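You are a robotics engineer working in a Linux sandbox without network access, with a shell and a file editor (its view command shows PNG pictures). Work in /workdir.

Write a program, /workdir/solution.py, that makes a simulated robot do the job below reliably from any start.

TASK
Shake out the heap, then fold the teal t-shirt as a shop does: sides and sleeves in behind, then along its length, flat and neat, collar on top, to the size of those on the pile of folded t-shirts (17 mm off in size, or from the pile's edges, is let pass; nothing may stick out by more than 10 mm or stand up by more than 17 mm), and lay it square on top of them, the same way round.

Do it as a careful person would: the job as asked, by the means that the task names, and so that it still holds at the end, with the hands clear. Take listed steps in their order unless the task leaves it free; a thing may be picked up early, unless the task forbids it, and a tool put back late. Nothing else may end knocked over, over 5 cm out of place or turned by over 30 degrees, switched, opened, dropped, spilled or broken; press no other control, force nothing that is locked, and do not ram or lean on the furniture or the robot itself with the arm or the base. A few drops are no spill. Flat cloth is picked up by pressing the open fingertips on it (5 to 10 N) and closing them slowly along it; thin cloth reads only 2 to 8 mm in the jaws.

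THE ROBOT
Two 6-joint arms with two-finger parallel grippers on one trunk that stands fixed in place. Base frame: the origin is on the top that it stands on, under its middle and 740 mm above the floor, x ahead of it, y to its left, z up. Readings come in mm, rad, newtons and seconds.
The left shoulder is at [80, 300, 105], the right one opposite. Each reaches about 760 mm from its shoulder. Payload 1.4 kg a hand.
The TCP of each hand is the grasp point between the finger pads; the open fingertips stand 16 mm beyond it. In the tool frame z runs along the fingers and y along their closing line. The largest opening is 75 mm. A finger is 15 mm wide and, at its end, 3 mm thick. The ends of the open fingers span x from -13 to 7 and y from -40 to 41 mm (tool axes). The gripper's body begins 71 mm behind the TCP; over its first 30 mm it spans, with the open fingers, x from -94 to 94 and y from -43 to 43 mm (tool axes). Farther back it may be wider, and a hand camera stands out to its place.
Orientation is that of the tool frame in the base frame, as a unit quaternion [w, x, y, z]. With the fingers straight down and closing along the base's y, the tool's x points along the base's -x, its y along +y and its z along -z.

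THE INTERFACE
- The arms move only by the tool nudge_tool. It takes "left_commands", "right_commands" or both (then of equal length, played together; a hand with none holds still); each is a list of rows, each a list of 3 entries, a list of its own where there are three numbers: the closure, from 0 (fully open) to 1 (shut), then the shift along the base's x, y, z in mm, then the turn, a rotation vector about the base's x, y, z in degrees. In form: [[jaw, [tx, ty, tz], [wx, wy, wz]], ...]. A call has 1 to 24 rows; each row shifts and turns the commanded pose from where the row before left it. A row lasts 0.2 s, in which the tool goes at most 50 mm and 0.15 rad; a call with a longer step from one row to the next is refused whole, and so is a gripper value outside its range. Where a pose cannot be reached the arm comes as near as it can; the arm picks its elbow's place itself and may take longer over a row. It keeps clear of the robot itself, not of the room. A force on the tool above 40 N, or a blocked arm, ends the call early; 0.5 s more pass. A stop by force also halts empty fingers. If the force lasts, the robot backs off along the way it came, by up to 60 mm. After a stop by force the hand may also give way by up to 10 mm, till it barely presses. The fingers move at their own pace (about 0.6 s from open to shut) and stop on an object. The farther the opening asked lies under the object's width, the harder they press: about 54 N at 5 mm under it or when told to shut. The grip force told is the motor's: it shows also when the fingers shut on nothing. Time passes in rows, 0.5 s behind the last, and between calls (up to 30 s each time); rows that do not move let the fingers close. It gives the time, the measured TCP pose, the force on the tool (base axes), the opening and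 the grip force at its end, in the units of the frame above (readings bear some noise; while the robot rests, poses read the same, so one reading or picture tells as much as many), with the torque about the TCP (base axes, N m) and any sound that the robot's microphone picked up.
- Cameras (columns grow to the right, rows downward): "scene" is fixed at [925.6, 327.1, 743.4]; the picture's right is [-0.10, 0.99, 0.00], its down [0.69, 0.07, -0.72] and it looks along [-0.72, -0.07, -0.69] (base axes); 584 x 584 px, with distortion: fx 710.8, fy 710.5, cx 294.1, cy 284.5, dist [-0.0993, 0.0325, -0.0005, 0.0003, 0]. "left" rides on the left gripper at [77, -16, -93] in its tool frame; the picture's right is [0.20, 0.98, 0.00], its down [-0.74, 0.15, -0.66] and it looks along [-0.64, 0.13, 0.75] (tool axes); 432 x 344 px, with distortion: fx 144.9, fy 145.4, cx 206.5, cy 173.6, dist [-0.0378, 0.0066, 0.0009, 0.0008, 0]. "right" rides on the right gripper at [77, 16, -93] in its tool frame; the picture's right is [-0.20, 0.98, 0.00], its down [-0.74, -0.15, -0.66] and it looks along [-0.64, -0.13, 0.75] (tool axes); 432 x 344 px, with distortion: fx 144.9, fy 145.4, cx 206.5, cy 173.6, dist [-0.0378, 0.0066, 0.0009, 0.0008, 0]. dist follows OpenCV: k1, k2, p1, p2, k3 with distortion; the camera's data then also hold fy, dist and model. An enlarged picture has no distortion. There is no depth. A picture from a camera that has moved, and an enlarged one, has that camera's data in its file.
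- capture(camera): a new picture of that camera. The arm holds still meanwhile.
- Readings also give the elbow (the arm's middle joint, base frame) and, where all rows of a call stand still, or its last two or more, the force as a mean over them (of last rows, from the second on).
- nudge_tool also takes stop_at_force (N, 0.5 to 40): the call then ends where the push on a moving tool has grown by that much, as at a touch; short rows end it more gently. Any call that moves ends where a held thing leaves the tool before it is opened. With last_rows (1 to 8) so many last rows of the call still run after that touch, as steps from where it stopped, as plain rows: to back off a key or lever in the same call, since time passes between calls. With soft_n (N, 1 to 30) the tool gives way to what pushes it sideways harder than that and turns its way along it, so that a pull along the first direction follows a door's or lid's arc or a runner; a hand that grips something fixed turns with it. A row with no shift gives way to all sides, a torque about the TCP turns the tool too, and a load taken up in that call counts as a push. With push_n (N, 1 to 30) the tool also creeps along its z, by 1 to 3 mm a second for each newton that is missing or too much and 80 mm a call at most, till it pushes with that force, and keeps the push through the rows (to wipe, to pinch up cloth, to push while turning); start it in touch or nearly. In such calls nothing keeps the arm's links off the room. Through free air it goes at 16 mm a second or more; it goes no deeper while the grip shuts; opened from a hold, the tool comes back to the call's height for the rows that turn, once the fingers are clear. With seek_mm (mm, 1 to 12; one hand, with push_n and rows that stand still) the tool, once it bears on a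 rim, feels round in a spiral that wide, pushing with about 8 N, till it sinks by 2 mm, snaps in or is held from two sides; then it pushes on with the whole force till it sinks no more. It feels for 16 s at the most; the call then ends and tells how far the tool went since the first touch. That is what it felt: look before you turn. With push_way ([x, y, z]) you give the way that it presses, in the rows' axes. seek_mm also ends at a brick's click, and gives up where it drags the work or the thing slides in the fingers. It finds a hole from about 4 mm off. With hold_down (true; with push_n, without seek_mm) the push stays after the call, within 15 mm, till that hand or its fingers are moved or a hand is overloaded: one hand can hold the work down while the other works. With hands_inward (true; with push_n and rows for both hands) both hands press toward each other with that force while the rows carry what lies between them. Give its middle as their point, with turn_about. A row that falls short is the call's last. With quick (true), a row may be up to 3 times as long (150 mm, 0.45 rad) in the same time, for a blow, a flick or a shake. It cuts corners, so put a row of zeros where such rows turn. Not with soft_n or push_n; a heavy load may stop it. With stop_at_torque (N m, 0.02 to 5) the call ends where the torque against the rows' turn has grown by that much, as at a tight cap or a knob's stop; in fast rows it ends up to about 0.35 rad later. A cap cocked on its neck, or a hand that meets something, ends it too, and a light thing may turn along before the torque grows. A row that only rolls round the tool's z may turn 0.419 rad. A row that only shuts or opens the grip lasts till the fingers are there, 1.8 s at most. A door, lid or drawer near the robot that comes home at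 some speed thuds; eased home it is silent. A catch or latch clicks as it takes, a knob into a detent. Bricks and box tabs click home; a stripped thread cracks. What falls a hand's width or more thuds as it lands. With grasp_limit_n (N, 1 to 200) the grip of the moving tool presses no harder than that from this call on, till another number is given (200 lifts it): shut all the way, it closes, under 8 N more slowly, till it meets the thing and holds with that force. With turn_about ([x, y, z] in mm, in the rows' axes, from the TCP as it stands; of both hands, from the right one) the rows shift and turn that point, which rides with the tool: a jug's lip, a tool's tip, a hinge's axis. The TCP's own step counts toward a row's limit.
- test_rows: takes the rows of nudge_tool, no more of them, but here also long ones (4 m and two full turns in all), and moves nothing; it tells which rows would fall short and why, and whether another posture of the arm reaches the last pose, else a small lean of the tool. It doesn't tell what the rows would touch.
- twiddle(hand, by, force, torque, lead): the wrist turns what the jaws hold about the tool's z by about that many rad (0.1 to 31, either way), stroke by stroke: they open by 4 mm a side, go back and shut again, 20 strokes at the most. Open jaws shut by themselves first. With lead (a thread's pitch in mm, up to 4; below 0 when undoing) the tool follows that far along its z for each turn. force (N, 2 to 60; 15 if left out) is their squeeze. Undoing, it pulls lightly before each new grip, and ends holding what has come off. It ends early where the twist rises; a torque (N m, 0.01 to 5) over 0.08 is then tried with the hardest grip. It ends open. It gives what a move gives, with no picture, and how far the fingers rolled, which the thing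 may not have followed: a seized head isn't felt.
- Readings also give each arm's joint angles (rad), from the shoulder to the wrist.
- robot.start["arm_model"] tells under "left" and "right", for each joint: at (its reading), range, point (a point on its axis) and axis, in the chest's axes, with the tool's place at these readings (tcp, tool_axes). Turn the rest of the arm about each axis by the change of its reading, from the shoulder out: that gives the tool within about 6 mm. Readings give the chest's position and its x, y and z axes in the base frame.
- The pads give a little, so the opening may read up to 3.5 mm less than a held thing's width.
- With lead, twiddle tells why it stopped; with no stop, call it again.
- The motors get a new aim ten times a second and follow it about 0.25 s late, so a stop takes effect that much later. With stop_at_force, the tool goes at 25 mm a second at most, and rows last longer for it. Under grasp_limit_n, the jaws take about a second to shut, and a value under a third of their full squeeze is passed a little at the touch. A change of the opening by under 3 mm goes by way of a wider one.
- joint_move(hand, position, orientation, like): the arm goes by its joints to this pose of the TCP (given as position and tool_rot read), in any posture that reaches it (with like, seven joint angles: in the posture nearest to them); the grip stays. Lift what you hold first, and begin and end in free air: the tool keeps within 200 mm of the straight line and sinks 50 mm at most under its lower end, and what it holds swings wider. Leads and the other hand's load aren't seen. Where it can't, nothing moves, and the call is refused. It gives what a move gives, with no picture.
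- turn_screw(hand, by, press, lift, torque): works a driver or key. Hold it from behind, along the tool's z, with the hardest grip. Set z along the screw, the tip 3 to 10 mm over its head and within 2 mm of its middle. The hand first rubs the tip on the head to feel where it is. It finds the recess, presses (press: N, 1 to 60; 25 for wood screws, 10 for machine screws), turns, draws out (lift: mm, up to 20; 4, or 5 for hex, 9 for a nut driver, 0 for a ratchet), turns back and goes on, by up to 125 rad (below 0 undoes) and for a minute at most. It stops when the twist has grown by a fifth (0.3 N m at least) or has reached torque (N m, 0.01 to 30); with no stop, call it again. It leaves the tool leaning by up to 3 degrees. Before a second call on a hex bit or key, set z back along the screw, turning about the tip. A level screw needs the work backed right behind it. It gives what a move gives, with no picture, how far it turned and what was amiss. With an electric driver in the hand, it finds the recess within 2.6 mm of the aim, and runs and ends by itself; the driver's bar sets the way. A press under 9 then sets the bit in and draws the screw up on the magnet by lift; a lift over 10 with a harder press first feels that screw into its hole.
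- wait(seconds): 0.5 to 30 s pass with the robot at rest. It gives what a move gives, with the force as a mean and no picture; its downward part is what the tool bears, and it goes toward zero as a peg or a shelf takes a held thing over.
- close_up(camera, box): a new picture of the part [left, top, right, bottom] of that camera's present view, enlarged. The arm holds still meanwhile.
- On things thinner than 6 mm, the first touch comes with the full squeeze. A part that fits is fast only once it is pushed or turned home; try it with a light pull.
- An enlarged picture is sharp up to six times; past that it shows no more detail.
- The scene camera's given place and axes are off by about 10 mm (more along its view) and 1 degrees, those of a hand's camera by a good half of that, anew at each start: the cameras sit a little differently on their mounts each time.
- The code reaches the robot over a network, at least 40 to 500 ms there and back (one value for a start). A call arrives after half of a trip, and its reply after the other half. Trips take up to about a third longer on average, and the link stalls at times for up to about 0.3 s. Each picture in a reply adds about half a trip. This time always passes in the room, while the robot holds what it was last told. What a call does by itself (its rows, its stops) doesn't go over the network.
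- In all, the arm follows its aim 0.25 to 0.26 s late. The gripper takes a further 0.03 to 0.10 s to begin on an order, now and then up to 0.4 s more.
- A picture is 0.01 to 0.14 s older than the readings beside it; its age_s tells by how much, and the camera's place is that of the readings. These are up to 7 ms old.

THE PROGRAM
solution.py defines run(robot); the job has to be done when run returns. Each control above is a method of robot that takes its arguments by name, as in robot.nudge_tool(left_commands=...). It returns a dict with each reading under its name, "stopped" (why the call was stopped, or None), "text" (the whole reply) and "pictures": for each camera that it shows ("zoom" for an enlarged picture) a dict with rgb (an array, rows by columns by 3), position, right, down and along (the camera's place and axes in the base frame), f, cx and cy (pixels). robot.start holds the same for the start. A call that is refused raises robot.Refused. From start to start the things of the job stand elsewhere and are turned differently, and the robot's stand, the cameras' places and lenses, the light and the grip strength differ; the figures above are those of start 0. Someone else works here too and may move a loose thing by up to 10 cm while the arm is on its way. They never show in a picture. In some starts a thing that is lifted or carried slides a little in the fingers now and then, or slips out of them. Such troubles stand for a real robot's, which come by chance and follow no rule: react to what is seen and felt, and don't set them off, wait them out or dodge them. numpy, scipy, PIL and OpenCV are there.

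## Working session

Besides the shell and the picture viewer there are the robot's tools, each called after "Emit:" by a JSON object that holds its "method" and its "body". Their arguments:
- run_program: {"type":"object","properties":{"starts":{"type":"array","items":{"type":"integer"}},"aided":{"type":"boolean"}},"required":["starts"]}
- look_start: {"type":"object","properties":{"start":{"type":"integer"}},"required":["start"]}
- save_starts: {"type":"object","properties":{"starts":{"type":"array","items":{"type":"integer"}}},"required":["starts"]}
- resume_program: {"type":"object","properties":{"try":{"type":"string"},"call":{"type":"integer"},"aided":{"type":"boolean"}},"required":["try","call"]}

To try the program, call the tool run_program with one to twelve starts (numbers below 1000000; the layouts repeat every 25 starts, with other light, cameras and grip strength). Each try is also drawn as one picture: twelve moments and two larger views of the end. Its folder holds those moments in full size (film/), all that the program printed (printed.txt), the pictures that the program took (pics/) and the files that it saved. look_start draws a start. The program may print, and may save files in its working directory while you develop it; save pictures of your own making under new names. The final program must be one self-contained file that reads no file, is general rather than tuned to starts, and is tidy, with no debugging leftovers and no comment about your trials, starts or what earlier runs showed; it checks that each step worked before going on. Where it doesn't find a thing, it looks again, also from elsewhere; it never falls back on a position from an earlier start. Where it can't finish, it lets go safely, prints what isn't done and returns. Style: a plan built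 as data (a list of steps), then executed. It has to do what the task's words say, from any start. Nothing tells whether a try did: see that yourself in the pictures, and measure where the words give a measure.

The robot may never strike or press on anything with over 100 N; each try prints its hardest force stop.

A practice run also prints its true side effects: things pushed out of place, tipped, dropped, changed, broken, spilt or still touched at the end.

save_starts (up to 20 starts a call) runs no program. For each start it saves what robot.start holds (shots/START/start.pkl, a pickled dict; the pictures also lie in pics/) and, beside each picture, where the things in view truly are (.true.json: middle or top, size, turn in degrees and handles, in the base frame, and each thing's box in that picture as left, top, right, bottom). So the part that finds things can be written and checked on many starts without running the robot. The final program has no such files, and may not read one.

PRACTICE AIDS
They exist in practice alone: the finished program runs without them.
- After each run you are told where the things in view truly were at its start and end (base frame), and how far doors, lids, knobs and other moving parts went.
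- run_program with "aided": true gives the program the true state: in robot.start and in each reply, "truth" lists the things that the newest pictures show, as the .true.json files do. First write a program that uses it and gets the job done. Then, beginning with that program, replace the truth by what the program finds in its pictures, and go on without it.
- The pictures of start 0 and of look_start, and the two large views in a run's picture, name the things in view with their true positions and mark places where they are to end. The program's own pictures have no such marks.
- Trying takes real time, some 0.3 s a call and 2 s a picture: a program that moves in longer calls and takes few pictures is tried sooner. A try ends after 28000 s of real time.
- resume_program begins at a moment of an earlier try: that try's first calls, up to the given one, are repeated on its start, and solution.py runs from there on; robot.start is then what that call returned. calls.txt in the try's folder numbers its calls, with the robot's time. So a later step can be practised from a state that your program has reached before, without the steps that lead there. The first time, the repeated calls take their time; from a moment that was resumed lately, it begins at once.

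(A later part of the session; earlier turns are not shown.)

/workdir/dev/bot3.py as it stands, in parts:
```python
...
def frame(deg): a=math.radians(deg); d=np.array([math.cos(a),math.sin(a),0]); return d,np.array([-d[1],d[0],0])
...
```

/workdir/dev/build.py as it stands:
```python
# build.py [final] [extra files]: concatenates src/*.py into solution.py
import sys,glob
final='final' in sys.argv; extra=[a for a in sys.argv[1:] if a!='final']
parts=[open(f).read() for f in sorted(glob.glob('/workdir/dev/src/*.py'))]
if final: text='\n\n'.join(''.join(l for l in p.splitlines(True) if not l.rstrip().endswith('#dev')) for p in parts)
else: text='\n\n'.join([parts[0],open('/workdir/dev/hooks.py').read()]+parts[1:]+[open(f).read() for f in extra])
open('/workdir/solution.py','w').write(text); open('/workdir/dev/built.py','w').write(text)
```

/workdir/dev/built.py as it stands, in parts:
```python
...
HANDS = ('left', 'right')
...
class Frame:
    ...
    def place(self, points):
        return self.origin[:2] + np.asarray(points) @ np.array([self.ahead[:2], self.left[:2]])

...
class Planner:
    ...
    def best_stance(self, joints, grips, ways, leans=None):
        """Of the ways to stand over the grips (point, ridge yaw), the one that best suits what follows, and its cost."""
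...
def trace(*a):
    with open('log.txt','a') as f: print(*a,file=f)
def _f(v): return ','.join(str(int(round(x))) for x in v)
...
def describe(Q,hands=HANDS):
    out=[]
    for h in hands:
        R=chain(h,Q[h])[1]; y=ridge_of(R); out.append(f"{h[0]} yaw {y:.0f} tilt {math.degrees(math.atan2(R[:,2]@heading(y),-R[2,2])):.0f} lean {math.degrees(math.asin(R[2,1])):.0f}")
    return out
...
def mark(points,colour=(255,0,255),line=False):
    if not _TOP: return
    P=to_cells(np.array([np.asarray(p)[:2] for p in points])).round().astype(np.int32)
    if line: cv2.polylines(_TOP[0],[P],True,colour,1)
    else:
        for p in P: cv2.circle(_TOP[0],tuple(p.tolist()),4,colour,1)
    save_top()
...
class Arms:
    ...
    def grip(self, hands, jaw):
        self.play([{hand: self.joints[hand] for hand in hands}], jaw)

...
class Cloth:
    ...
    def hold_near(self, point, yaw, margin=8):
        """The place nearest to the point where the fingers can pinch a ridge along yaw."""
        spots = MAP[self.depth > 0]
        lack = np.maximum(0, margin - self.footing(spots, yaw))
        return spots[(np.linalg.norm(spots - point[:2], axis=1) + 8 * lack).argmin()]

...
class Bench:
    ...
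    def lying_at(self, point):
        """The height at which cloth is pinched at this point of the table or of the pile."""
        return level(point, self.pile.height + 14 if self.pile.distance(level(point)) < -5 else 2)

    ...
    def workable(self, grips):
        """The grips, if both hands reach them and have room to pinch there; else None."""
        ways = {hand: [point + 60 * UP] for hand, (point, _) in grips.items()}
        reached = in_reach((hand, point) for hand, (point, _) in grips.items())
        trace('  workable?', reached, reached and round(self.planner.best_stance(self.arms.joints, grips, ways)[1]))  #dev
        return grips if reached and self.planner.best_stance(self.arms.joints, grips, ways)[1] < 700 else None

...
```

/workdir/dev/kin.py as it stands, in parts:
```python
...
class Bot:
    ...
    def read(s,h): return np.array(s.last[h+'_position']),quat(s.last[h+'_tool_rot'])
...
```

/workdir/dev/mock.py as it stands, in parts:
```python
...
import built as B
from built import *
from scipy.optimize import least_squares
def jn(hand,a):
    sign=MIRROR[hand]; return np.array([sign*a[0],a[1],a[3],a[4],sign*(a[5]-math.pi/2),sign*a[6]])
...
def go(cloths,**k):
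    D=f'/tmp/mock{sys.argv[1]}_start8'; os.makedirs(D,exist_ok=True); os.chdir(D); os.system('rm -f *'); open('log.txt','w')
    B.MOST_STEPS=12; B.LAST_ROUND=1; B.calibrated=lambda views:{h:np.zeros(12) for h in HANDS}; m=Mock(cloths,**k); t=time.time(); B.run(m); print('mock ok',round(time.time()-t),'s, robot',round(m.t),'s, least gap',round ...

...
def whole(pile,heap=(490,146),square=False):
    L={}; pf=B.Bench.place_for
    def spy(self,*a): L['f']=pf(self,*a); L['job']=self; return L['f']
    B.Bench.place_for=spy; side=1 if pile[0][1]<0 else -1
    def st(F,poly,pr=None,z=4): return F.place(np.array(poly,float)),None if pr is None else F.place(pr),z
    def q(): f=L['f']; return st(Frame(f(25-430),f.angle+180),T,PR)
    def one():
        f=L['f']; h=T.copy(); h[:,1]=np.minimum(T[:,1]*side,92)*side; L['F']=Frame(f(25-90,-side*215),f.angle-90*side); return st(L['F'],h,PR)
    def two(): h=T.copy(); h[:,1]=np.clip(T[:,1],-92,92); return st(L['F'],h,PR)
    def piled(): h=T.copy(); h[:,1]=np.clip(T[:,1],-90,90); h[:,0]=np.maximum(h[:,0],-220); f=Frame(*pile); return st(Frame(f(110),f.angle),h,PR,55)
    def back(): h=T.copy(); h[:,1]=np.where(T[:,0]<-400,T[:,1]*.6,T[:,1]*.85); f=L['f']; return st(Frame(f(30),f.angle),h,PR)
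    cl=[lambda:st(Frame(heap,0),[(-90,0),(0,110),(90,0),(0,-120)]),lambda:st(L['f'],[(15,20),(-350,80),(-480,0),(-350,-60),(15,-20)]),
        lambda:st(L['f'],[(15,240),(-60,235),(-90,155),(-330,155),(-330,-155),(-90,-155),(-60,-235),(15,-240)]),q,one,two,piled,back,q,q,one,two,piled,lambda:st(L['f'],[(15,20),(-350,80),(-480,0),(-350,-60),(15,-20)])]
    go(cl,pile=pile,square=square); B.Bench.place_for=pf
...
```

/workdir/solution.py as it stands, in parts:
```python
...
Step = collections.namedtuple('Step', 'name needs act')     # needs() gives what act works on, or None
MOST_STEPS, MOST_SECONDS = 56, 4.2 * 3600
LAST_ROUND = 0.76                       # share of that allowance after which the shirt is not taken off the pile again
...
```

```bash
cd /workdir/dev; python - <<'E'
import sys; sys.path.insert(0,'/tmp'); from sub import sub
sub('h_run',"56, 4.2 * 3600","56, 2.85 * 3600")
s=open('src/a_model.py').read()
if not s.startswith('"""'):
    open('src/a_model.py','w').write('''"""Shake out the teal t-shirt, fold it as a shop does and lay it on the pile of folded t-shirts.

The plan at the end of this file is a list of steps. After each step the hand cameras look at the shirt, and the latest
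step that it is ready for comes next, so a step that did not work is repeated. On the pile the shirt is measured, and
taken off again if it is not neat enough.
"""
'''+s)
s=open('mock.py').read()
s=s.replace("from built import *\n","from built import *\nif not hasattr(B,'trace'): B.trace=print; B.V={}\n",1).replace("back,q,q,one","back,q,one").replace("B.MOST_STEPS=12","B.MOST_STEPS=11")
open('mock.py','w').write(s)
E
python build.py final; (python mock.py a > /tmp/ma.txt 2>&1 &); (python mock.py c > /tmp/mc.txt 2>&1 &); wc ../solution.py; awk 'length>135' ../solution.py; python -m pyflakes ../solution.py 2>&1 | head; grep -nE "#dev|trace|V\[|glance|keep\(|record\(|mark\(|open\(|truth" ../solution.py; sed -n '/- the eyes\|^# -* see/,$p' ../solution.py | head -0; cat src/c_eyes.py
```

```text
 1523  9959 80834 ../solution.py
        return self.workable({hand: (self.lying_at(self.cloth.hold_near(corner, yaw, 5)), yaw) for hand, corner in zip(HANDS, corners)})
        for hand, stretch, rise, peak in ((collar_hand, 7, collar, collar + 36), (hem_hand, -7, hem, hem)):    # the sleeve must hang free
python3.13: No module named pyflakes
1398:    def pull_hem_open(self, grips):
# ------------------------------------------------------------------ seeing

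CELL = 2.0                              # mm to a cell of the table's map; its columns run along x, its rows along y
MAP_CORNER = np.array([-100.0, -700.0])
MAP = MAP_CORNER + CELL * np.stack(np.meshgrid(np.arange(480), np.arange(700)), -1)
FINGER_APEX = np.array([5.5, 0.0, 16.0])                 # the point of the shut fingers, as their camera sees it
SPREADS = np.r_[np.radians([0.8, 0.8, 0.8, 2, 2, 2]), [3.5] * 3, [0.01] * 3]   # of joint offsets and camera mounts


def to_cells(points):
    return (np.asarray(points)[..., :2] - MAP_CORNER) / CELL


def filled(outline):
    cells = np.round(to_cells(outline) * 16).astype(np.int32)
    return cv2.fillPoly(np.zeros(MAP.shape[:2], np.uint8), [cells], 1, shift=4) > 0


def grown(mask, by):
    """The mask, grown by so many mm, or shrunk if that is below zero."""
    return depth_in(~mask) <= by if by > 0 else depth_in(mask) > -by


def depth_in(mask):
    """How many mm each cell lies inside the mask."""
    return cv2.distanceTransform(mask.astype(np.uint8), cv2.DIST_L2, 5).clip(0, 1e4) * CELL


def blurred(picture, width):
    return cv2.GaussianBlur(picture, (0, 0), width)


def agreed(shown, seen):
    """The cells that show something in every view that sees them."""
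    return (shown | ~seen).all(0) & seen.any(0)


def outline_of(mask):
    """Outline of the mask's largest piece, in mm."""
    pieces = cv2.findContours(mask.astype(np.uint8), cv2.RETR_EXTERNAL, cv2.CHAIN_APPROX_NONE)[0]
    return MAP_CORNER + CELL * max(pieces, key=cv2.contourArea)[:, 0]


class View:
    """A picture of a hand's camera, with the joints as they read and the camera's place on the tool."""

    def __init__(self, hand, picture, joints, opening):
        self.hand, self.rgb, self.joints, self.opening = hand, picture['rgb'], joints, opening
        self.lens = np.array([[picture['f'], 0, picture['cx']], [0, picture.get('fy', picture['f']), picture['cy']], [0, 0, 1]])
        self.distortion = np.array(picture.get('dist', np.zeros(5)), float)
        tcp, axes, _ = chain(hand, joints)
        self.mount = axes.T @ (np.array(picture['position']) - tcp)
        self.aim = axes.T @ np.array([picture['right'], picture['down'], picture['along']]).T
        self.position, self.axes = self.pose(np.zeros(12))
        self.apex = np.round(self.pixels(tcp + axes @ FINGER_APEX)[0]).astype(int)      # where shut fingers end
        self.balls = []                 # of the arms, where they may hide the table

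    def pose(self, errors):
        """The camera's place and axes, given the joints' offsets and the errors of its mount."""
        tcp, axes, _ = chain(self.hand, self.joints + errors[:6])
        return tcp + axes @ (self.mount + errors[6:9]), axes @ self.aim @ Rotation.from_rotvec(errors[9:]).as_matrix()

    def rays(self, pixels):
        flat = cv2.undistortPoints(np.array(pixels, float).reshape(-1, 1, 2), self.lens, self.distortion)[:, 0]
        rays = np.c_[flat, np.ones(len(flat))]
        return rays / np.linalg.norm(rays, axis=1, keepdims=True)

    def hidden(self, x, y):
        """Whether the gripper hides these directions."""
        return (y > -0.17) & (np.abs(x) < self.opening / 190 + np.minimum(0.66, 0.19 + 0.74 * y))

    def pixels(self, points):
        """Where points show in the picture, and whether they do."""
        local = (points - self.position) @ self.axes
        x, y = (np.clip(local[..., i] / np.maximum(local[..., 2], 1e-3), -2, 2) for i in (0, 1))
        k1, k2, p1, p2, _ = self.distortion
        square = x * x + y * y
        scale = 1 + k1 * square + k2 * square ** 2
        bent = np.stack([x * scale + 2 * p1 * x * y + p2 * (square + 2 * x * x),
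                         y * scale + 2 * p2 * x * y + p1 * (square + 2 * y * y)], -1)
        pixels = bent * np.diag(self.lens)[:2] + self.lens[:2, 2]
        inside = (pixels > 1).all(-1) & (pixels < np.array(self.rgb.shape[1::-1]) - 2).all(-1)
        return pixels.astype(np.float32), inside & ~self.hidden(x, y)

    def from_above(self, height):
        """The logarithm of the picture, laid on the map at that height, and the cells that it shows."""
        pixels, seen = self.pixels(np.dstack([MAP, np.full(MAP.shape[:2], float(height))]))
        rays = np.dstack([MAP, np.full(MAP.shape[:2], float(height))])[seen] - self.position
        rays /= np.linalg.norm(rays, axis=1, keepdims=True)
        clear = np.ones(len(rays), bool)
        for centre, radius in self.balls:
            toward = centre - self.position
            clear &= rays @ toward < math.sqrt(max(0, toward @ toward - radius ** 2))
        seen[seen] = clear
        rgb = cv2.remap(self.rgb.astype(np.float32), pixels, None, cv2.INTER_LINEAR)
        return np.log(blurred(rgb, 0.7) + 8), seen

    def tone(self, spots, height):
        """The logarithm of the brightness at a grid of spots at that height."""
        pixels = self.pixels(np.dstack([spots, np.full(spots.shape[:2], height)]))[0]
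        return np.log(cv2.remap(self.rgb, pixels, None, cv2.INTER_LINEAR).mean(2, dtype=np.float32) + 8)

    def grain(self, spots, height):
        """The fine pattern that shows at a grid of spots at that height, evened out in contrast."""
        tone = self.tone(spots, height)
        fine = blurred(tone, 1) - blurred(tone, 3)
        return fine / np.sqrt(blurred(fine ** 2, 4) + 1e-6)


def matching_rays(views):
    """Rays (view, other view, ray, other ray) to the features that two views share."""
    sift, features, found = cv2.SIFT_create(contrastThreshold=0.012), [], []
    for view in views:
        points, marks = sift.detectAndCompute(cv2.cvtColor(view.rgb, cv2.COLOR_RGB2GRAY), None)
        rays = view.rays([point.pt for point in points])
        free = ~view.hidden(rays[:, 0] / rays[:, 2], rays[:, 1] / rays[:, 2])
        features.append((rays[free], marks[free]))
    for i, j in itertools.combinations(range(len(views)), 2):
        for best, second in cv2.BFMatcher().knnMatch(features[i][1], features[j][1], k=2):
            first, other = features[i][0][best.queryIdx], features[j][0][best.trainIdx]
            if best.distance < 0.8 * second.distance and np.linalg.norm(first - other) > 0.04:
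                found.append((i, j, first, other))
    return [np.array(column) for column in zip(*found)]


def apex_ray(views):
    """Ray to the point of the shut fingers: the dark wedge that stays in place through all the views."""
    view = views[0]
    column, row = view.apex
    brightest = np.max([each.rgb.mean(2) for each in views], 0).astype(np.float32)
    down, across = np.mgrid[-8:17, -12:13]
    wedge = np.clip(np.maximum(np.abs(across) - 1.8 - 0.33 * down, -down) + 0.5, 0, 1).astype(np.float32)
    scores = cv2.matchTemplate(brightest[row - 22:row + 31, column - 26:column + 27], wedge, cv2.TM_CCOEFF_NORMED)
    peak = cv2.minMaxLoc(cv2.resize(scores, None, fx=5, fy=5, interpolation=cv2.INTER_CUBIC))[3]
    return view.rays([(np.array(peak) - 2) / 5 + [column - 14, row - 14]])[0]


def calibrated(views):
    """For each hand, the errors of its joints and its camera's mount with which the views agree best."""
    first, second, rays, other_rays = matching_rays(views)
    shut = {hand: [view for view in views if view.hand == hand and view.opening < 5] for hand in HANDS}
    apex = {hand: apex_ray(shut[hand]) for hand in HANDS}

    def misfit(x):
        errors = dict(zip(HANDS, x[:24].reshape(2, 12) * SPREADS))
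        places, axes = (np.array(part) for part in zip(*(view.pose(errors[view.hand]) for view in views)))
        axes = axes @ Rotation.from_rotvec(x[24:].reshape(-1, 3) * 0.003).as_matrix()
        base = places[second] - places[first]
        base /= np.linalg.norm(base, axis=1, keepdims=True) + 1
        a, b = np.einsum('nij,nj->ni', axes[first], rays), np.einsum('nij,nj->ni', axes[second], other_rays)
        across, other_across = np.cross(base, a), np.cross(base, b)
        parts = [(across * b).sum(1) / np.sqrt((across ** 2 + other_across ** 2).sum(1) + 1e-3)]
        for hand in HANDS:
            view, error = shut[hand][0], errors[hand]
            ray = view.aim @ Rotation.from_rotvec(error[9:]).apply(apex[hand])
            parts.append(np.cross(ray, FINGER_APEX - view.mount - error[6:9]))
        return np.concatenate(parts)

    x = np.zeros(24 + 3 * len(views))
    unit = np.eye(len(x))
    for tolerance in np.repeat([0.05, 0.02, 0.008, 0.004, 0.002], 3):
        errors = misfit(x)
        slope = np.stack([(misfit(x + 1e-3 * step) - errors) / 1e-3 for step in unit], 1)
        weights = (tolerance / (tolerance ** 2 + errors ** 2)) ** 2
        weights[-6:] = 1
        x -= np.linalg.solve(slope.T @ (slope * weights[:, None]) + unit, slope.T @ (weights * errors) + x)
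    trace('calibration', len(rays), (np.abs(errors) < 0.003).sum(), np.round(x[:24], 1), np.abs(x[24:]).max().round(1))  #dev
    return dict(zip(HANDS, x[:24].reshape(2, 12) * SPREADS))


def wood_of(views):
    """Logarithm of the table top's colour: the commonest warm one within reach."""
    samples = []
    for view in views:
        tone, seen = view.from_above(0)
        tone = tone[seen & (np.linalg.norm(MAP - [400, 0], axis=-1) < 300)]
        samples.append(tone[tone[:, 0] > tone[:, 1] + 0.12])
    return np.median(np.concatenate(samples), 0)


class Eyes:
    """The cameras on the hands."""

    def __init__(self, arms):
        self.arms, self.robot = arms, arms.robot
        self.errors = {hand: np.zeros(12) for hand in HANDS}
        self.wood = {}

    def view(self, hand, picture):
        arms = self.arms
        view = View(hand, picture, arms.measured(hand) - arms.offset[hand], arms.opening(hand))
        view.position, view.axes = view.pose(self.errors[hand])
        for arm in HANDS:
            balls = list(zip(chain(arm, arms.measured(arm))[2], RADII))
            view.balls += [(BASE[arm] - 40 * UP, 70)] + (balls[:10] if arm == hand else balls)
        return view

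    def look(self, hand):
        return self.view(hand, self.robot.capture(camera=hand)['pictures'][hand])

    def look_closely(self, view, points):
        """An enlarged picture of the part of a view that holds the points."""
        pixels, size = view.pixels(points)[0], np.array(view.rgb.shape[1::-1])
        low = np.clip(pixels.min(0), 0, size - 40)
        high = np.clip(pixels.max(0), low + 39, size)
        reply = self.robot.close_up(camera=view.hand, box=[int(edge) for edge in (*low, *high)])
        return self.view(view.hand, reply['pictures']['zoom'])

    def colours(self, views, height):
        """For each view and cell at that height, how much redder, yellower and lighter than the wood; NaN if unseen."""
        maps = []
        for view in views:
            tone, seen = view.from_above(height)
            red, green, blue = np.moveaxis(np.where(seen[..., None], tone - self.wood[view.hand], np.nan), -1, 0)
            maps.append([red - green, green - blue, green])
        return np.moveaxis(np.array(maps), 1, 0)

    def teal_at_fingertips(self, view):
        column, row = view.apex
        tone = np.log(view.rgb[row - 10:row + 8, column - 10:column + 11] + 8.0) - self.wood[view.hand]
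        return (tone[..., 0] - tone[..., 1] < -0.5).mean() > 0.1

    def calibrate(self):
        """Look around from several postures and work out how the joints and the cameras are off. Gives the views."""
        arms = self.arms
        views = [self.look(hand) for hand in HANDS]
        arms.anchor()
        for yaws in ((-0.65, -0.25), (-0.2, 0.2), (0.25, 0.65)):
            arms.travel({hand: lookout(hand, yaw) for hand, yaw in zip(HANDS, yaws)}, SHUT)
            views += [self.look(hand) for hand in HANDS]
        working = {hand: (np.array([330.0, -130.0 * MIRROR[hand], 150.0]), 25 * MIRROR[hand], 10) for hand in HANDS}
        arms.travel(arms.planner.stance(arms.joints, working)[0])
        views += [self.look(hand) for hand in HANDS]
        self.errors = calibrated(views)
        for view in views:
            view.position, view.axes = view.pose(self.errors[view.hand])
        for hand in HANDS:
            arms.offset[hand] = self.errors[hand][:6]
            arms.joints[hand] = arms.joints[hand] + arms.offset[hand]
            self.wood[hand] = wood_of([view for view in views if view.hand == hand])
        return views[2:8]
```

```bash
cd /workdir/dev; cat src/d_things.py src/e_shirt.py; python - <<'E'
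import ast,re,builtins
src=open('/workdir/solution.py').read(); t=ast.parse(src)
names=set()
for n in ast.walk(t):
    if isinstance(n,(ast.FunctionDef,ast.ClassDef)): names.add(n.name)
for n in t.body:
    if isinstance(n,ast.Assign):
        for x in ast.walk(n.targets[0]):
            if isinstance(x,ast.Name): names.add(x.id)
    if isinstance(n,ast.Import): names|={(a.asname or a.name) for a in n.names}
    if isinstance(n,ast.ImportFrom): names|={a.name for a in n.names}
print('once only:',[n for n in names if len(re.findall(r'\b'+n+r'\b',src))<2])
import symtable
def walk(s):
    for y in s.get_symbols():
        if y.is_global() and y.is_referenced() and y.get_name() not in names and not hasattr(builtins,y.get_name()): print('undefined',y.get_name(),s.get_name())
        if s.get_type()=='function' and y.is_local() and not y.is_referenced() and y.get_name() not in('_','self') and not any(y.get_name() in [z.get_name() for z in c.get_symbols()] for c in s.get_children()): print('unused',y.get_name(),s.get_name())
    for c in s.get_children(): walk(c)
walk(symtable.symtable(src,'s','exec'))
E
```

```text
# ------------------------------------------------------------------ the things on the table

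THICKNESS = 21                          # of a folded shirt; its edge lies half as high
RIM = 4                                 # by which its widest parts reach beyond its straight sides


def signed_depth(mask):
    """How many mm each cell lies inside the mask's edge; below zero outside it."""
    return np.where(mask, depth_in(mask) - CELL / 2, CELL / 2 - depth_in(~mask))


def sample(field, points):
    """A map's values at points of any leading shape."""
    cells = np.moveaxis(to_cells(points), -1, 0)
    return map_coordinates(field.astype(np.float32), cells[::-1].reshape(2, -1), order=1, mode='nearest').reshape(cells.shape[1:])


def free_top(eyes, views):
    """The part of the table that is bare, or has only the shirt on it."""
    red, yellow, _ = eyes.colours(views, 0)
    bare = ((np.abs(red) < 0.12) & (np.abs(yellow) < 0.14)) | ((red < -0.5) & (yellow > -0.5))
    top = grown(grown(2 * bare.sum(0) > np.isfinite(red).sum(0), 24), -36)
    clear = np.min([np.linalg.norm(MAP - BASE[hand][:2], axis=-1) for hand in HANDS], 0) > 100
    return grown(filled(outline_of(top)), 12) & clear & (MAP[..., 0] > 70)


def box_of(mask, angle):
    """Middle, length and width of the mask along about that direction, from its straight sides."""
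    points = outline_of(mask)
    for _ in range(3):
        frame = Frame(points.mean(0), angle)
        along, across = frame.local(points).T
        middle = np.abs(along - (along.min() + along.max()) / 2) < 0.36 * np.ptp(along)
        sides = [middle & (sign * across > 0) for sign in (1, -1)]
        angle += math.degrees(np.mean([np.polyfit(along[side], across[side], 1)[0] for side in sides]))
    left, right = (np.median(across[side]) for side in sides)
    back, front = np.percentile(along, [4, 99.5])
    return Frame(frame((back + front) / 2, (left + right) / 2), angle), front - back + CELL, left - right + CELL


def warmth(eyes, views, height):
    """For each view and cell, how much more orange than the wood it shows; NaN if unseen."""
    red, yellow, _ = eyes.colours(views, height)
    return yellow + np.maximum(red, yellow)     # red is cut off in bright pictures


class Pile:
    """The folded shirts: the height of the top one's edge, its size, and a frame in its middle that points to the collar."""

    def __init__(self, eyes, views, height=None):
        def agreement(z):
            shown = warmth(eyes, views, z) / half
            both = near & (np.isfinite(shown).sum(0) > 1)
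            return (agreed(shown > 1, np.isfinite(shown)) & both).sum() / (1 + ((shown > 1).any(0) & both).sum())

        warm = warmth(eyes, views, height or 30)
        core = grown(np.nansum(warm.clip(-0.2, 0.45), 0) > 0.2 * np.isfinite(warm).sum(0), -24)
        if core.sum() * CELL ** 2 < 6000:
            raise Trouble('the pile is not in sight')
        core = filled(outline_of(core))
        near = grown(core, 70)
        half = np.array([np.nanmedian(np.r_[each[core], 0.5]) for each in warm])[:, None, None] / 2
        self.height = height or max(np.arange(1.5, 5) * THICKNESS, key=agreement)
        warm = warmth(eyes, views, self.height)
        self.mask = filled(outline_of(agreed(warm > half, np.isfinite(warm)) & near))
        _, (first, second), angle = cv2.minAreaRect(outline_of(self.mask).astype(np.float32))
        angle += 90 * (second > first)
        frame, length, width = box_of(self.mask, angle)
        ends = frame.local(MAP[self.mask])
        ends = ends[np.abs(ends[:, 0]) > length / 2 - 14, 0]
        self.frame, self.length, self.width = box_of(self.mask, frame.angle + 180 * (np.sign(ends).sum() > 0))

    def distance(self, points):
        """How far points lie outside the pile."""
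        local = np.concatenate([np.abs(self.frame.local(points)), points[..., 2:]], -1)
        return outside_box(local - [self.length / 2 + 8, self.width / 2 + 8, self.height + 8])


class Cloth:
    """The teal shirt as the views show it from above."""

    def __init__(self, eyes, views, height):
        self.views, self.height = views, height
        red, yellow, _ = eyes.colours(views, height)
        seen = np.isfinite(red)
        teal = agreed((red < -0.36) & (yellow > -0.5), seen) & grown(agreed((red < -0.5) & (yellow > -0.5), seen), 6)
        if grown(teal, -6).sum() * CELL ** 2 < 4000:
            raise Trouble('the shirt is not in sight')
        whole = outline_of(grown(grown(teal, -4), 24))
        hull = grown(filled(cv2.convexHull(whole.astype(np.float32))[:, 0]), -24)
        paler = agreed((red < -0.14) | ((yellow > 0.3) & (red < 0.02)), seen) & hull
        self.outline = outline_of(grown(grown(teal | paler, -3), 3) & grown(hull, 12))
        self.mask = filled(self.outline)
        self.depth = signed_depth(self.mask)
        self.area, self.middle = self.mask.sum() * CELL ** 2, MAP[self.mask].mean(0)
        self.whole = not (grown(self.mask, 8) & ~seen.any(0)).any()
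        printed = grown(grown(paler & agreed(red > -0.45, seen) & (self.depth > 10), -5), 5)
        self.print = MAP[printed].mean(0) if printed.sum() * CELL ** 2 > 2000 else None
        inked = (red > -0.45) & ((red < -0.07) | (yellow > 0.25)) & (self.depth > 10)
        sun, wave = (np.concatenate([MAP[grown(each, -4)] for each in inked & (sign * (yellow + 0.1) > 0)]) for sign in (1, -1))
        clear = min(len(sun), len(wave)) * CELL ** 2 > 350 * len(views)
        self.chest = Frame(wave.mean(0), bearing(sun.mean(0) - wave.mean(0))) if clear else None    # looks to the collar

    def footing(self, spots, yaw):
        """How far inside the cloth both half-open fingertips stand at these spots, for a ridge along yaw."""
        return np.min([sample(self.depth, spots + Frame((0, 0), yaw)(along, across)[:2])
                       for along in (-7, 7) for across in (-19, 19)], 0)

    def hold_near(self, point, yaw, margin=8):
        """The place nearest to the point where the fingers can pinch a ridge along yaw."""
        spots = MAP[self.depth > 0]
        lack = np.maximum(0, margin - self.footing(spots, yaw))
        return spots[(np.linalg.norm(spots - point[:2], axis=1) + 8 * lack).argmin()]

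    def ends(self):
        """The two points of the outline that lie farthest apart."""
        hull = cv2.convexHull(self.outline.astype(np.float32))[:, 0].astype(float)
        return max(itertools.combinations(hull, 2), key=lambda pair: np.linalg.norm(pair[0] - pair[1]))

    def farthest(self, frame, way):
        """The point of the outline that lies farthest in the way (ahead, left) of the frame."""
        return self.outline[(frame.local(self.outline) @ way).argmax()]

    def bluntness(self, point):
        return (np.linalg.norm(MAP[self.mask] - point, axis=1) < 50).sum()

    def ledge(self, frame, side):
        """How far a lower layer shows beside the top one on that side: a line of shadow then runs inside the outline."""
        ahead, left = frame.local(self.outline).T
        flank = (side * left > 0) & (np.abs(ahead - 20) < 50)
        along, inset = np.mgrid[-20:70, 2:46]
        edge = np.polyval(np.polyfit(ahead[flank], left[flank], 1), along)
        found = []
        for view in self.views[-2:]:
            dips = []
            for fan in np.arange(-0.05, 0.3, 0.025):
                tone = view.tone(frame.place(np.stack([along, edge - side * (inset + fan * (along - 60))], -1)), self.height)
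                dips.append(np.median(np.minimum(tone[:, :-8], tone[:, 8:]) - tone[:, 4:-4], 0))
            darkest = np.max(dips, 0)
            if darkest.max() > 0.08:
                found.append(inset[0, 4 + darkest.argmax()])
        return np.mean(found or [0])

    def hump(self, frame):
        """How far the highest part round the frame's origin stands above the usual top, from the grain in two views."""
        first, second = self.views[-2:]
        spots = frame.place(np.moveaxis(np.mgrid[-105:75, -85:85], 0, -1))
        across = heading(bearing(first.position - second.position) + 90)[:2]
        heights = self.height + np.arange(-24, 46, 2.0)
        grains = [first.grain(spots, z) for z in heights]
        match = max((np.array([blurred(grain * second.grain(spots + shift * across, z), 8) for grain, z in zip(grains, heights)])
                     for shift in np.arange(-9, 10, 1.5)), key=lambda scores: scores.max(0).mean())
        tops = cv2.medianBlur(heights[match.argmax(0)].astype(np.uint8), 25)[(match.max(0) > 0.3) & (sample(self.depth, spots) > 8)]
        return np.percentile(tops, 99) - np.median(tops) if tops.size else 0.0

    def fitted(self, frame, points):
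        """The frame, moved so that its points lie on the outline, and how far inside it each of them then lies."""
        def misfit(x):
            return sample(self.depth, Frame(x[:2], x[2] / 4).place(points))

        x = np.array([*frame.origin[:2], 4 * frame.angle])
        for tolerance in np.repeat([25, 10, 4], 4):
            errors = misfit(x)
            slope = np.stack([(misfit(x + step) - misfit(x - step)) / 4 for step in 2 * np.eye(3)], 1)
            weights = 1 / (1 + (errors / tolerance) ** 2)
            x -= np.linalg.solve(slope.T @ (slope * weights[:, None]) + 0.05 * np.eye(3), slope.T @ (weights * errors))
        return Frame(x[:2], x[2] / 4), misfit(x)
# ------------------------------------------------------------------ how the shirt lies
# The shirt's frame has its origin between the collar's points and looks away from the hem. Marks are (ahead, left) in mm.

LENGTH, HALF_WIDTH, SLEEVE_SPAN, PRINT_AT = 411, 155, 470, -160
OPENED = 66000                          # square mm that the shirt covers once it is no longer a bundle
SHORTEST = 380                          # from the hem to the collar's points, for the shirt to count as laid out


def mirrored(marks):
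    """Marks on the left side, and back again on the right side."""
    return np.array([(ahead, side * left) for side in (1, -1) for ahead, left in marks[::side]], float)


COLLAR_MARKS = mirrored([(-9, 15), (-3, 42), (-11, 70)])


def hem_marks(half):
    return mirrored([(0, left) for left in (15, 45, 75, 105)] + [(ahead, half) for ahead in (35, 60, 85, 110)])


def extent(cloth, frame, half=70):
    """Where the cloth begins and ends along the frame's axis."""
    ahead, left = frame.local(cloth.outline).T
    near = ahead[np.abs(left) < half]
    return (np.percentile(near, 15), near.max()) if len(near) else (0, 0)


def hem_of(cloth, tolerance):
    """A frame on the hem's middle and half the hem's width, if the hem and both its corners lie flat."""
    found = []
    for angle in range(0, 360, 4):
        ahead, left = Frame((0, 0), angle).local(cloth.outline).T
        back = np.percentile(ahead, 3)
        sides = left[(ahead > back + 35) & (ahead < back + 100)]
        if ahead.max() - back > 220 and abs(np.ptp(sides) / 2 - HALF_WIDTH) < 18:
            half = np.ptp(sides) / 2 - 3
            frame = Frame(Frame((0, 0), angle)(back, (sides.min() + sides.max()) / 2), angle)
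            found.append((np.abs(sample(cloth.depth, frame.place(hem_marks(half)))).mean(), half, frame))
    if found:
        _, half, frame = min(found, key=lambda option: option[0])
        frame, misfit = cloth.fitted(frame, hem_marks(half))
        trace('  hem?', round(half), _f(misfit))  #dev
        if np.percentile(np.abs(misfit), 85) < tolerance:
            return frame, half
    return None


def flat_shirt(cloth, tolerance=9):
    """The shirt's frame, if it lies flat from the hem to the collar, either way up."""
    hem = hem_of(cloth, 9)
    if hem:
        frame, half = hem
        length = extent(cloth, frame)[1]
        sides = mirrored([(ahead - length, half) for ahead in (40, 80, 120)])
        shirt, misfit = cloth.fitted(Frame(frame(length), frame.angle),
                                     np.r_[COLLAR_MARKS, mirrored([(-25, 98), (-38, 124)]), sides])
        trace('  flat?', round(length), _f(misfit), cloth.print is not None and _f(shirt.local(cloth.print)))  #dev
        if length > SHORTEST and max(np.abs(misfit[:10]).max(), np.abs(misfit[10:]).mean()) < tolerance:
            return shirt
    return None


def face_up(cloth, shirt):
    """Whether the print shows in its place on the chest."""
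    return cloth.print is not None and (np.abs(shirt.local(cloth.print) - [PRINT_AT, 0]) < [40, 24]).all()
once only: ['__call__']
undefined side top
undefined x top
undefined y top
undefined z top
undefined radius top
unused slope settle
unused points route
unused i route
unused point best_stance
unused yaw best_stance
unused .0 genexpr
unused i split
unused .0 genexpr
unused height press
unused end shut
unused share shut
unused share release
unused rise release
unused .0 genexpr
unused .0 genexpr
unused .0 genexpr
unused middle box_of
unused .0 genexpr
unused width __init__
unused .0 genexpr
unused spots footing
unused yaw footing
unused .0 genexpr
unused shift genexpr
unused marks mirrored
unused half hem_marks
unused half flat_shirt
unused .0 genexpr
unused place overlook
unused yaws overlook
unused .0 genexpr
unused height enlarged
unused outline enlarged
unused .0 genexpr
unused .0 genexpr
unused least pinch
unused inward pinch
unused cost pinch
unused middle pinch
unused stage pinch
unused .0 genexpr
unused apart genexpr
unused up genexpr
unused .0 genexpr
unused .0 genexpr
unused .0 genexpr
unused span let_go
unused best strip_angles
unused yaw shoulders
unused .0 genexpr
unused yaw gathered_hem
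unused hem hem
unused inside hem
unused .0 genexpr
unused .0 genexpr
unused way hang_and_lay
unused .0 genexpr
unused .0 genexpr
unused yaw spread
unused stretch fold_second_side
unused line fold_onto_pile
unused .0 genexpr
```

```bash
cd /workdir/dev; sleep 45; python - <<'E'
import sys; sys.path.insert(0,'/tmp'); from sub import sub
sub('f_bench',"""        frame, cost = min(best, key=lambda option: option[1])
        trace('  place', _f(frame.origin[:2]), round(frame.angle), 'cost', round(cost)); mark(frame.place(outline), (255, 255, 0), True)  #dev
        return frame
""","""        return min(best, key=lambda option: option[1])[0]
""")
sub('f_bench',"""        posture, cost = self.planner.best_stance(dict(arms.joints, **idle), grips, ways, leans)
        trace('  stance', round(cost), describe(posture, hands)); mark([grip[0] for grip in grips.values()])  #dev
""","""        posture = self.planner.best_stance(dict(arms.joints, **idle), grips, ways, leans)[0]
""")
sub('g_job',"""        return self.workable({hand: (self.lying_at(self.cloth.hold_near(corner, yaw, 5)), yaw) for hand, corner in zip(HANDS, corners)})
""","""        points = [self.lying_at(self.cloth.hold_near(corner, yaw, 5)) for corner in corners]
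        return self.workable({hand: (point, yaw) for hand, point in zip(HANDS, points)})
""")
sub('g_job',"""        for hand, stretch, rise, peak in ((collar_hand, 7, collar, collar + 36), (hem_hand, -7, hem, hem)):    # the sleeve must hang free
""","""        sleeve_free = collar + 36
        for hand, stretch, rise, peak in ((collar_hand, 7, collar, sleeve_free), (hem_hand, -7, hem, hem)):
""")
E
cat /tmp/ma.txt /tmp/mc.txt; pgrep -af mock.py
```

```text
(no output)
```

```bash
cd /workdir/dev; python build.py final; while pgrep -f "mock.py [ac]" >/dev/null; do sleep 2; done; cat /tmp/ma.txt /tmp/mc.txt; sed -i 's/B.MOST_STEPS=11/B.MOST_STEPS=9/' mock.py; (python mock.py b > /tmp/mb.txt 2>&1 &); python mock.py d; sleep 3; cat /tmp/mb.txt; awk 'length>135' ../solution.py; cp ../solution.py /workdir/data/solution_059.py; md5sum ../solution.py; df -h /workdir | tail -1
```

```text
string the heap out
shake it out by two corners
lay it flat from its hem
fold the first side in behind
fold the second side in behind
fold it along its length onto the pile
  off in size by 7 mm, off the pile's edges by 3 mm, sticks out by 2 mm, stands up by 48 mm
undo its folds by its shoulders
pull its hem open
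fold the first side in behind
fold the second side in behind
fold it along its length onto the pile
  off in size by 7 mm, off the pile's edges by 3 mm, sticks out by 2 mm, stands up by 48 mm
Not done: the teal shirt is not neatly folded on the pile.
mock ok 107 s, robot 461 s, least gap 21
string the heap out
shake it out by two corners
lay it flat from its hem
fold the first side in behind
fold the second side in behind
fold it along its length onto the pile
  off in size by 8 mm, off the pile's edges by 4 mm, sticks out by 2 mm, stands up by 48 mm
undo its folds by its shoulders
pull its hem open
fold the first side in behind
fold the second side in behind
fold it along its length onto the pile
  off in size by 8 mm, off the pile's edges by 5 mm, sticks out by 2 mm, stands up by 44 mm
Not done: the teal shirt is not neatly folded on the pile.
mock ok 110 s, robot 471 s, least gap 19
string the heap out
shake it out by two corners
lay it flat from its hem
fold the first side in behind
fold the second side in behind
fold it along its length onto the pile
  off in size by 8 mm, off the pile's edges by 4 mm, sticks out by 2 mm, stands up by 2 mm
The teal shirt lies folded on the pile.
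mock ok 62 s, robot 263 s, least gap 21
333b9d16521432aba15dc94f12339f79  ../solution.py
/dev/vda        252G   12G   70G  15% /
```

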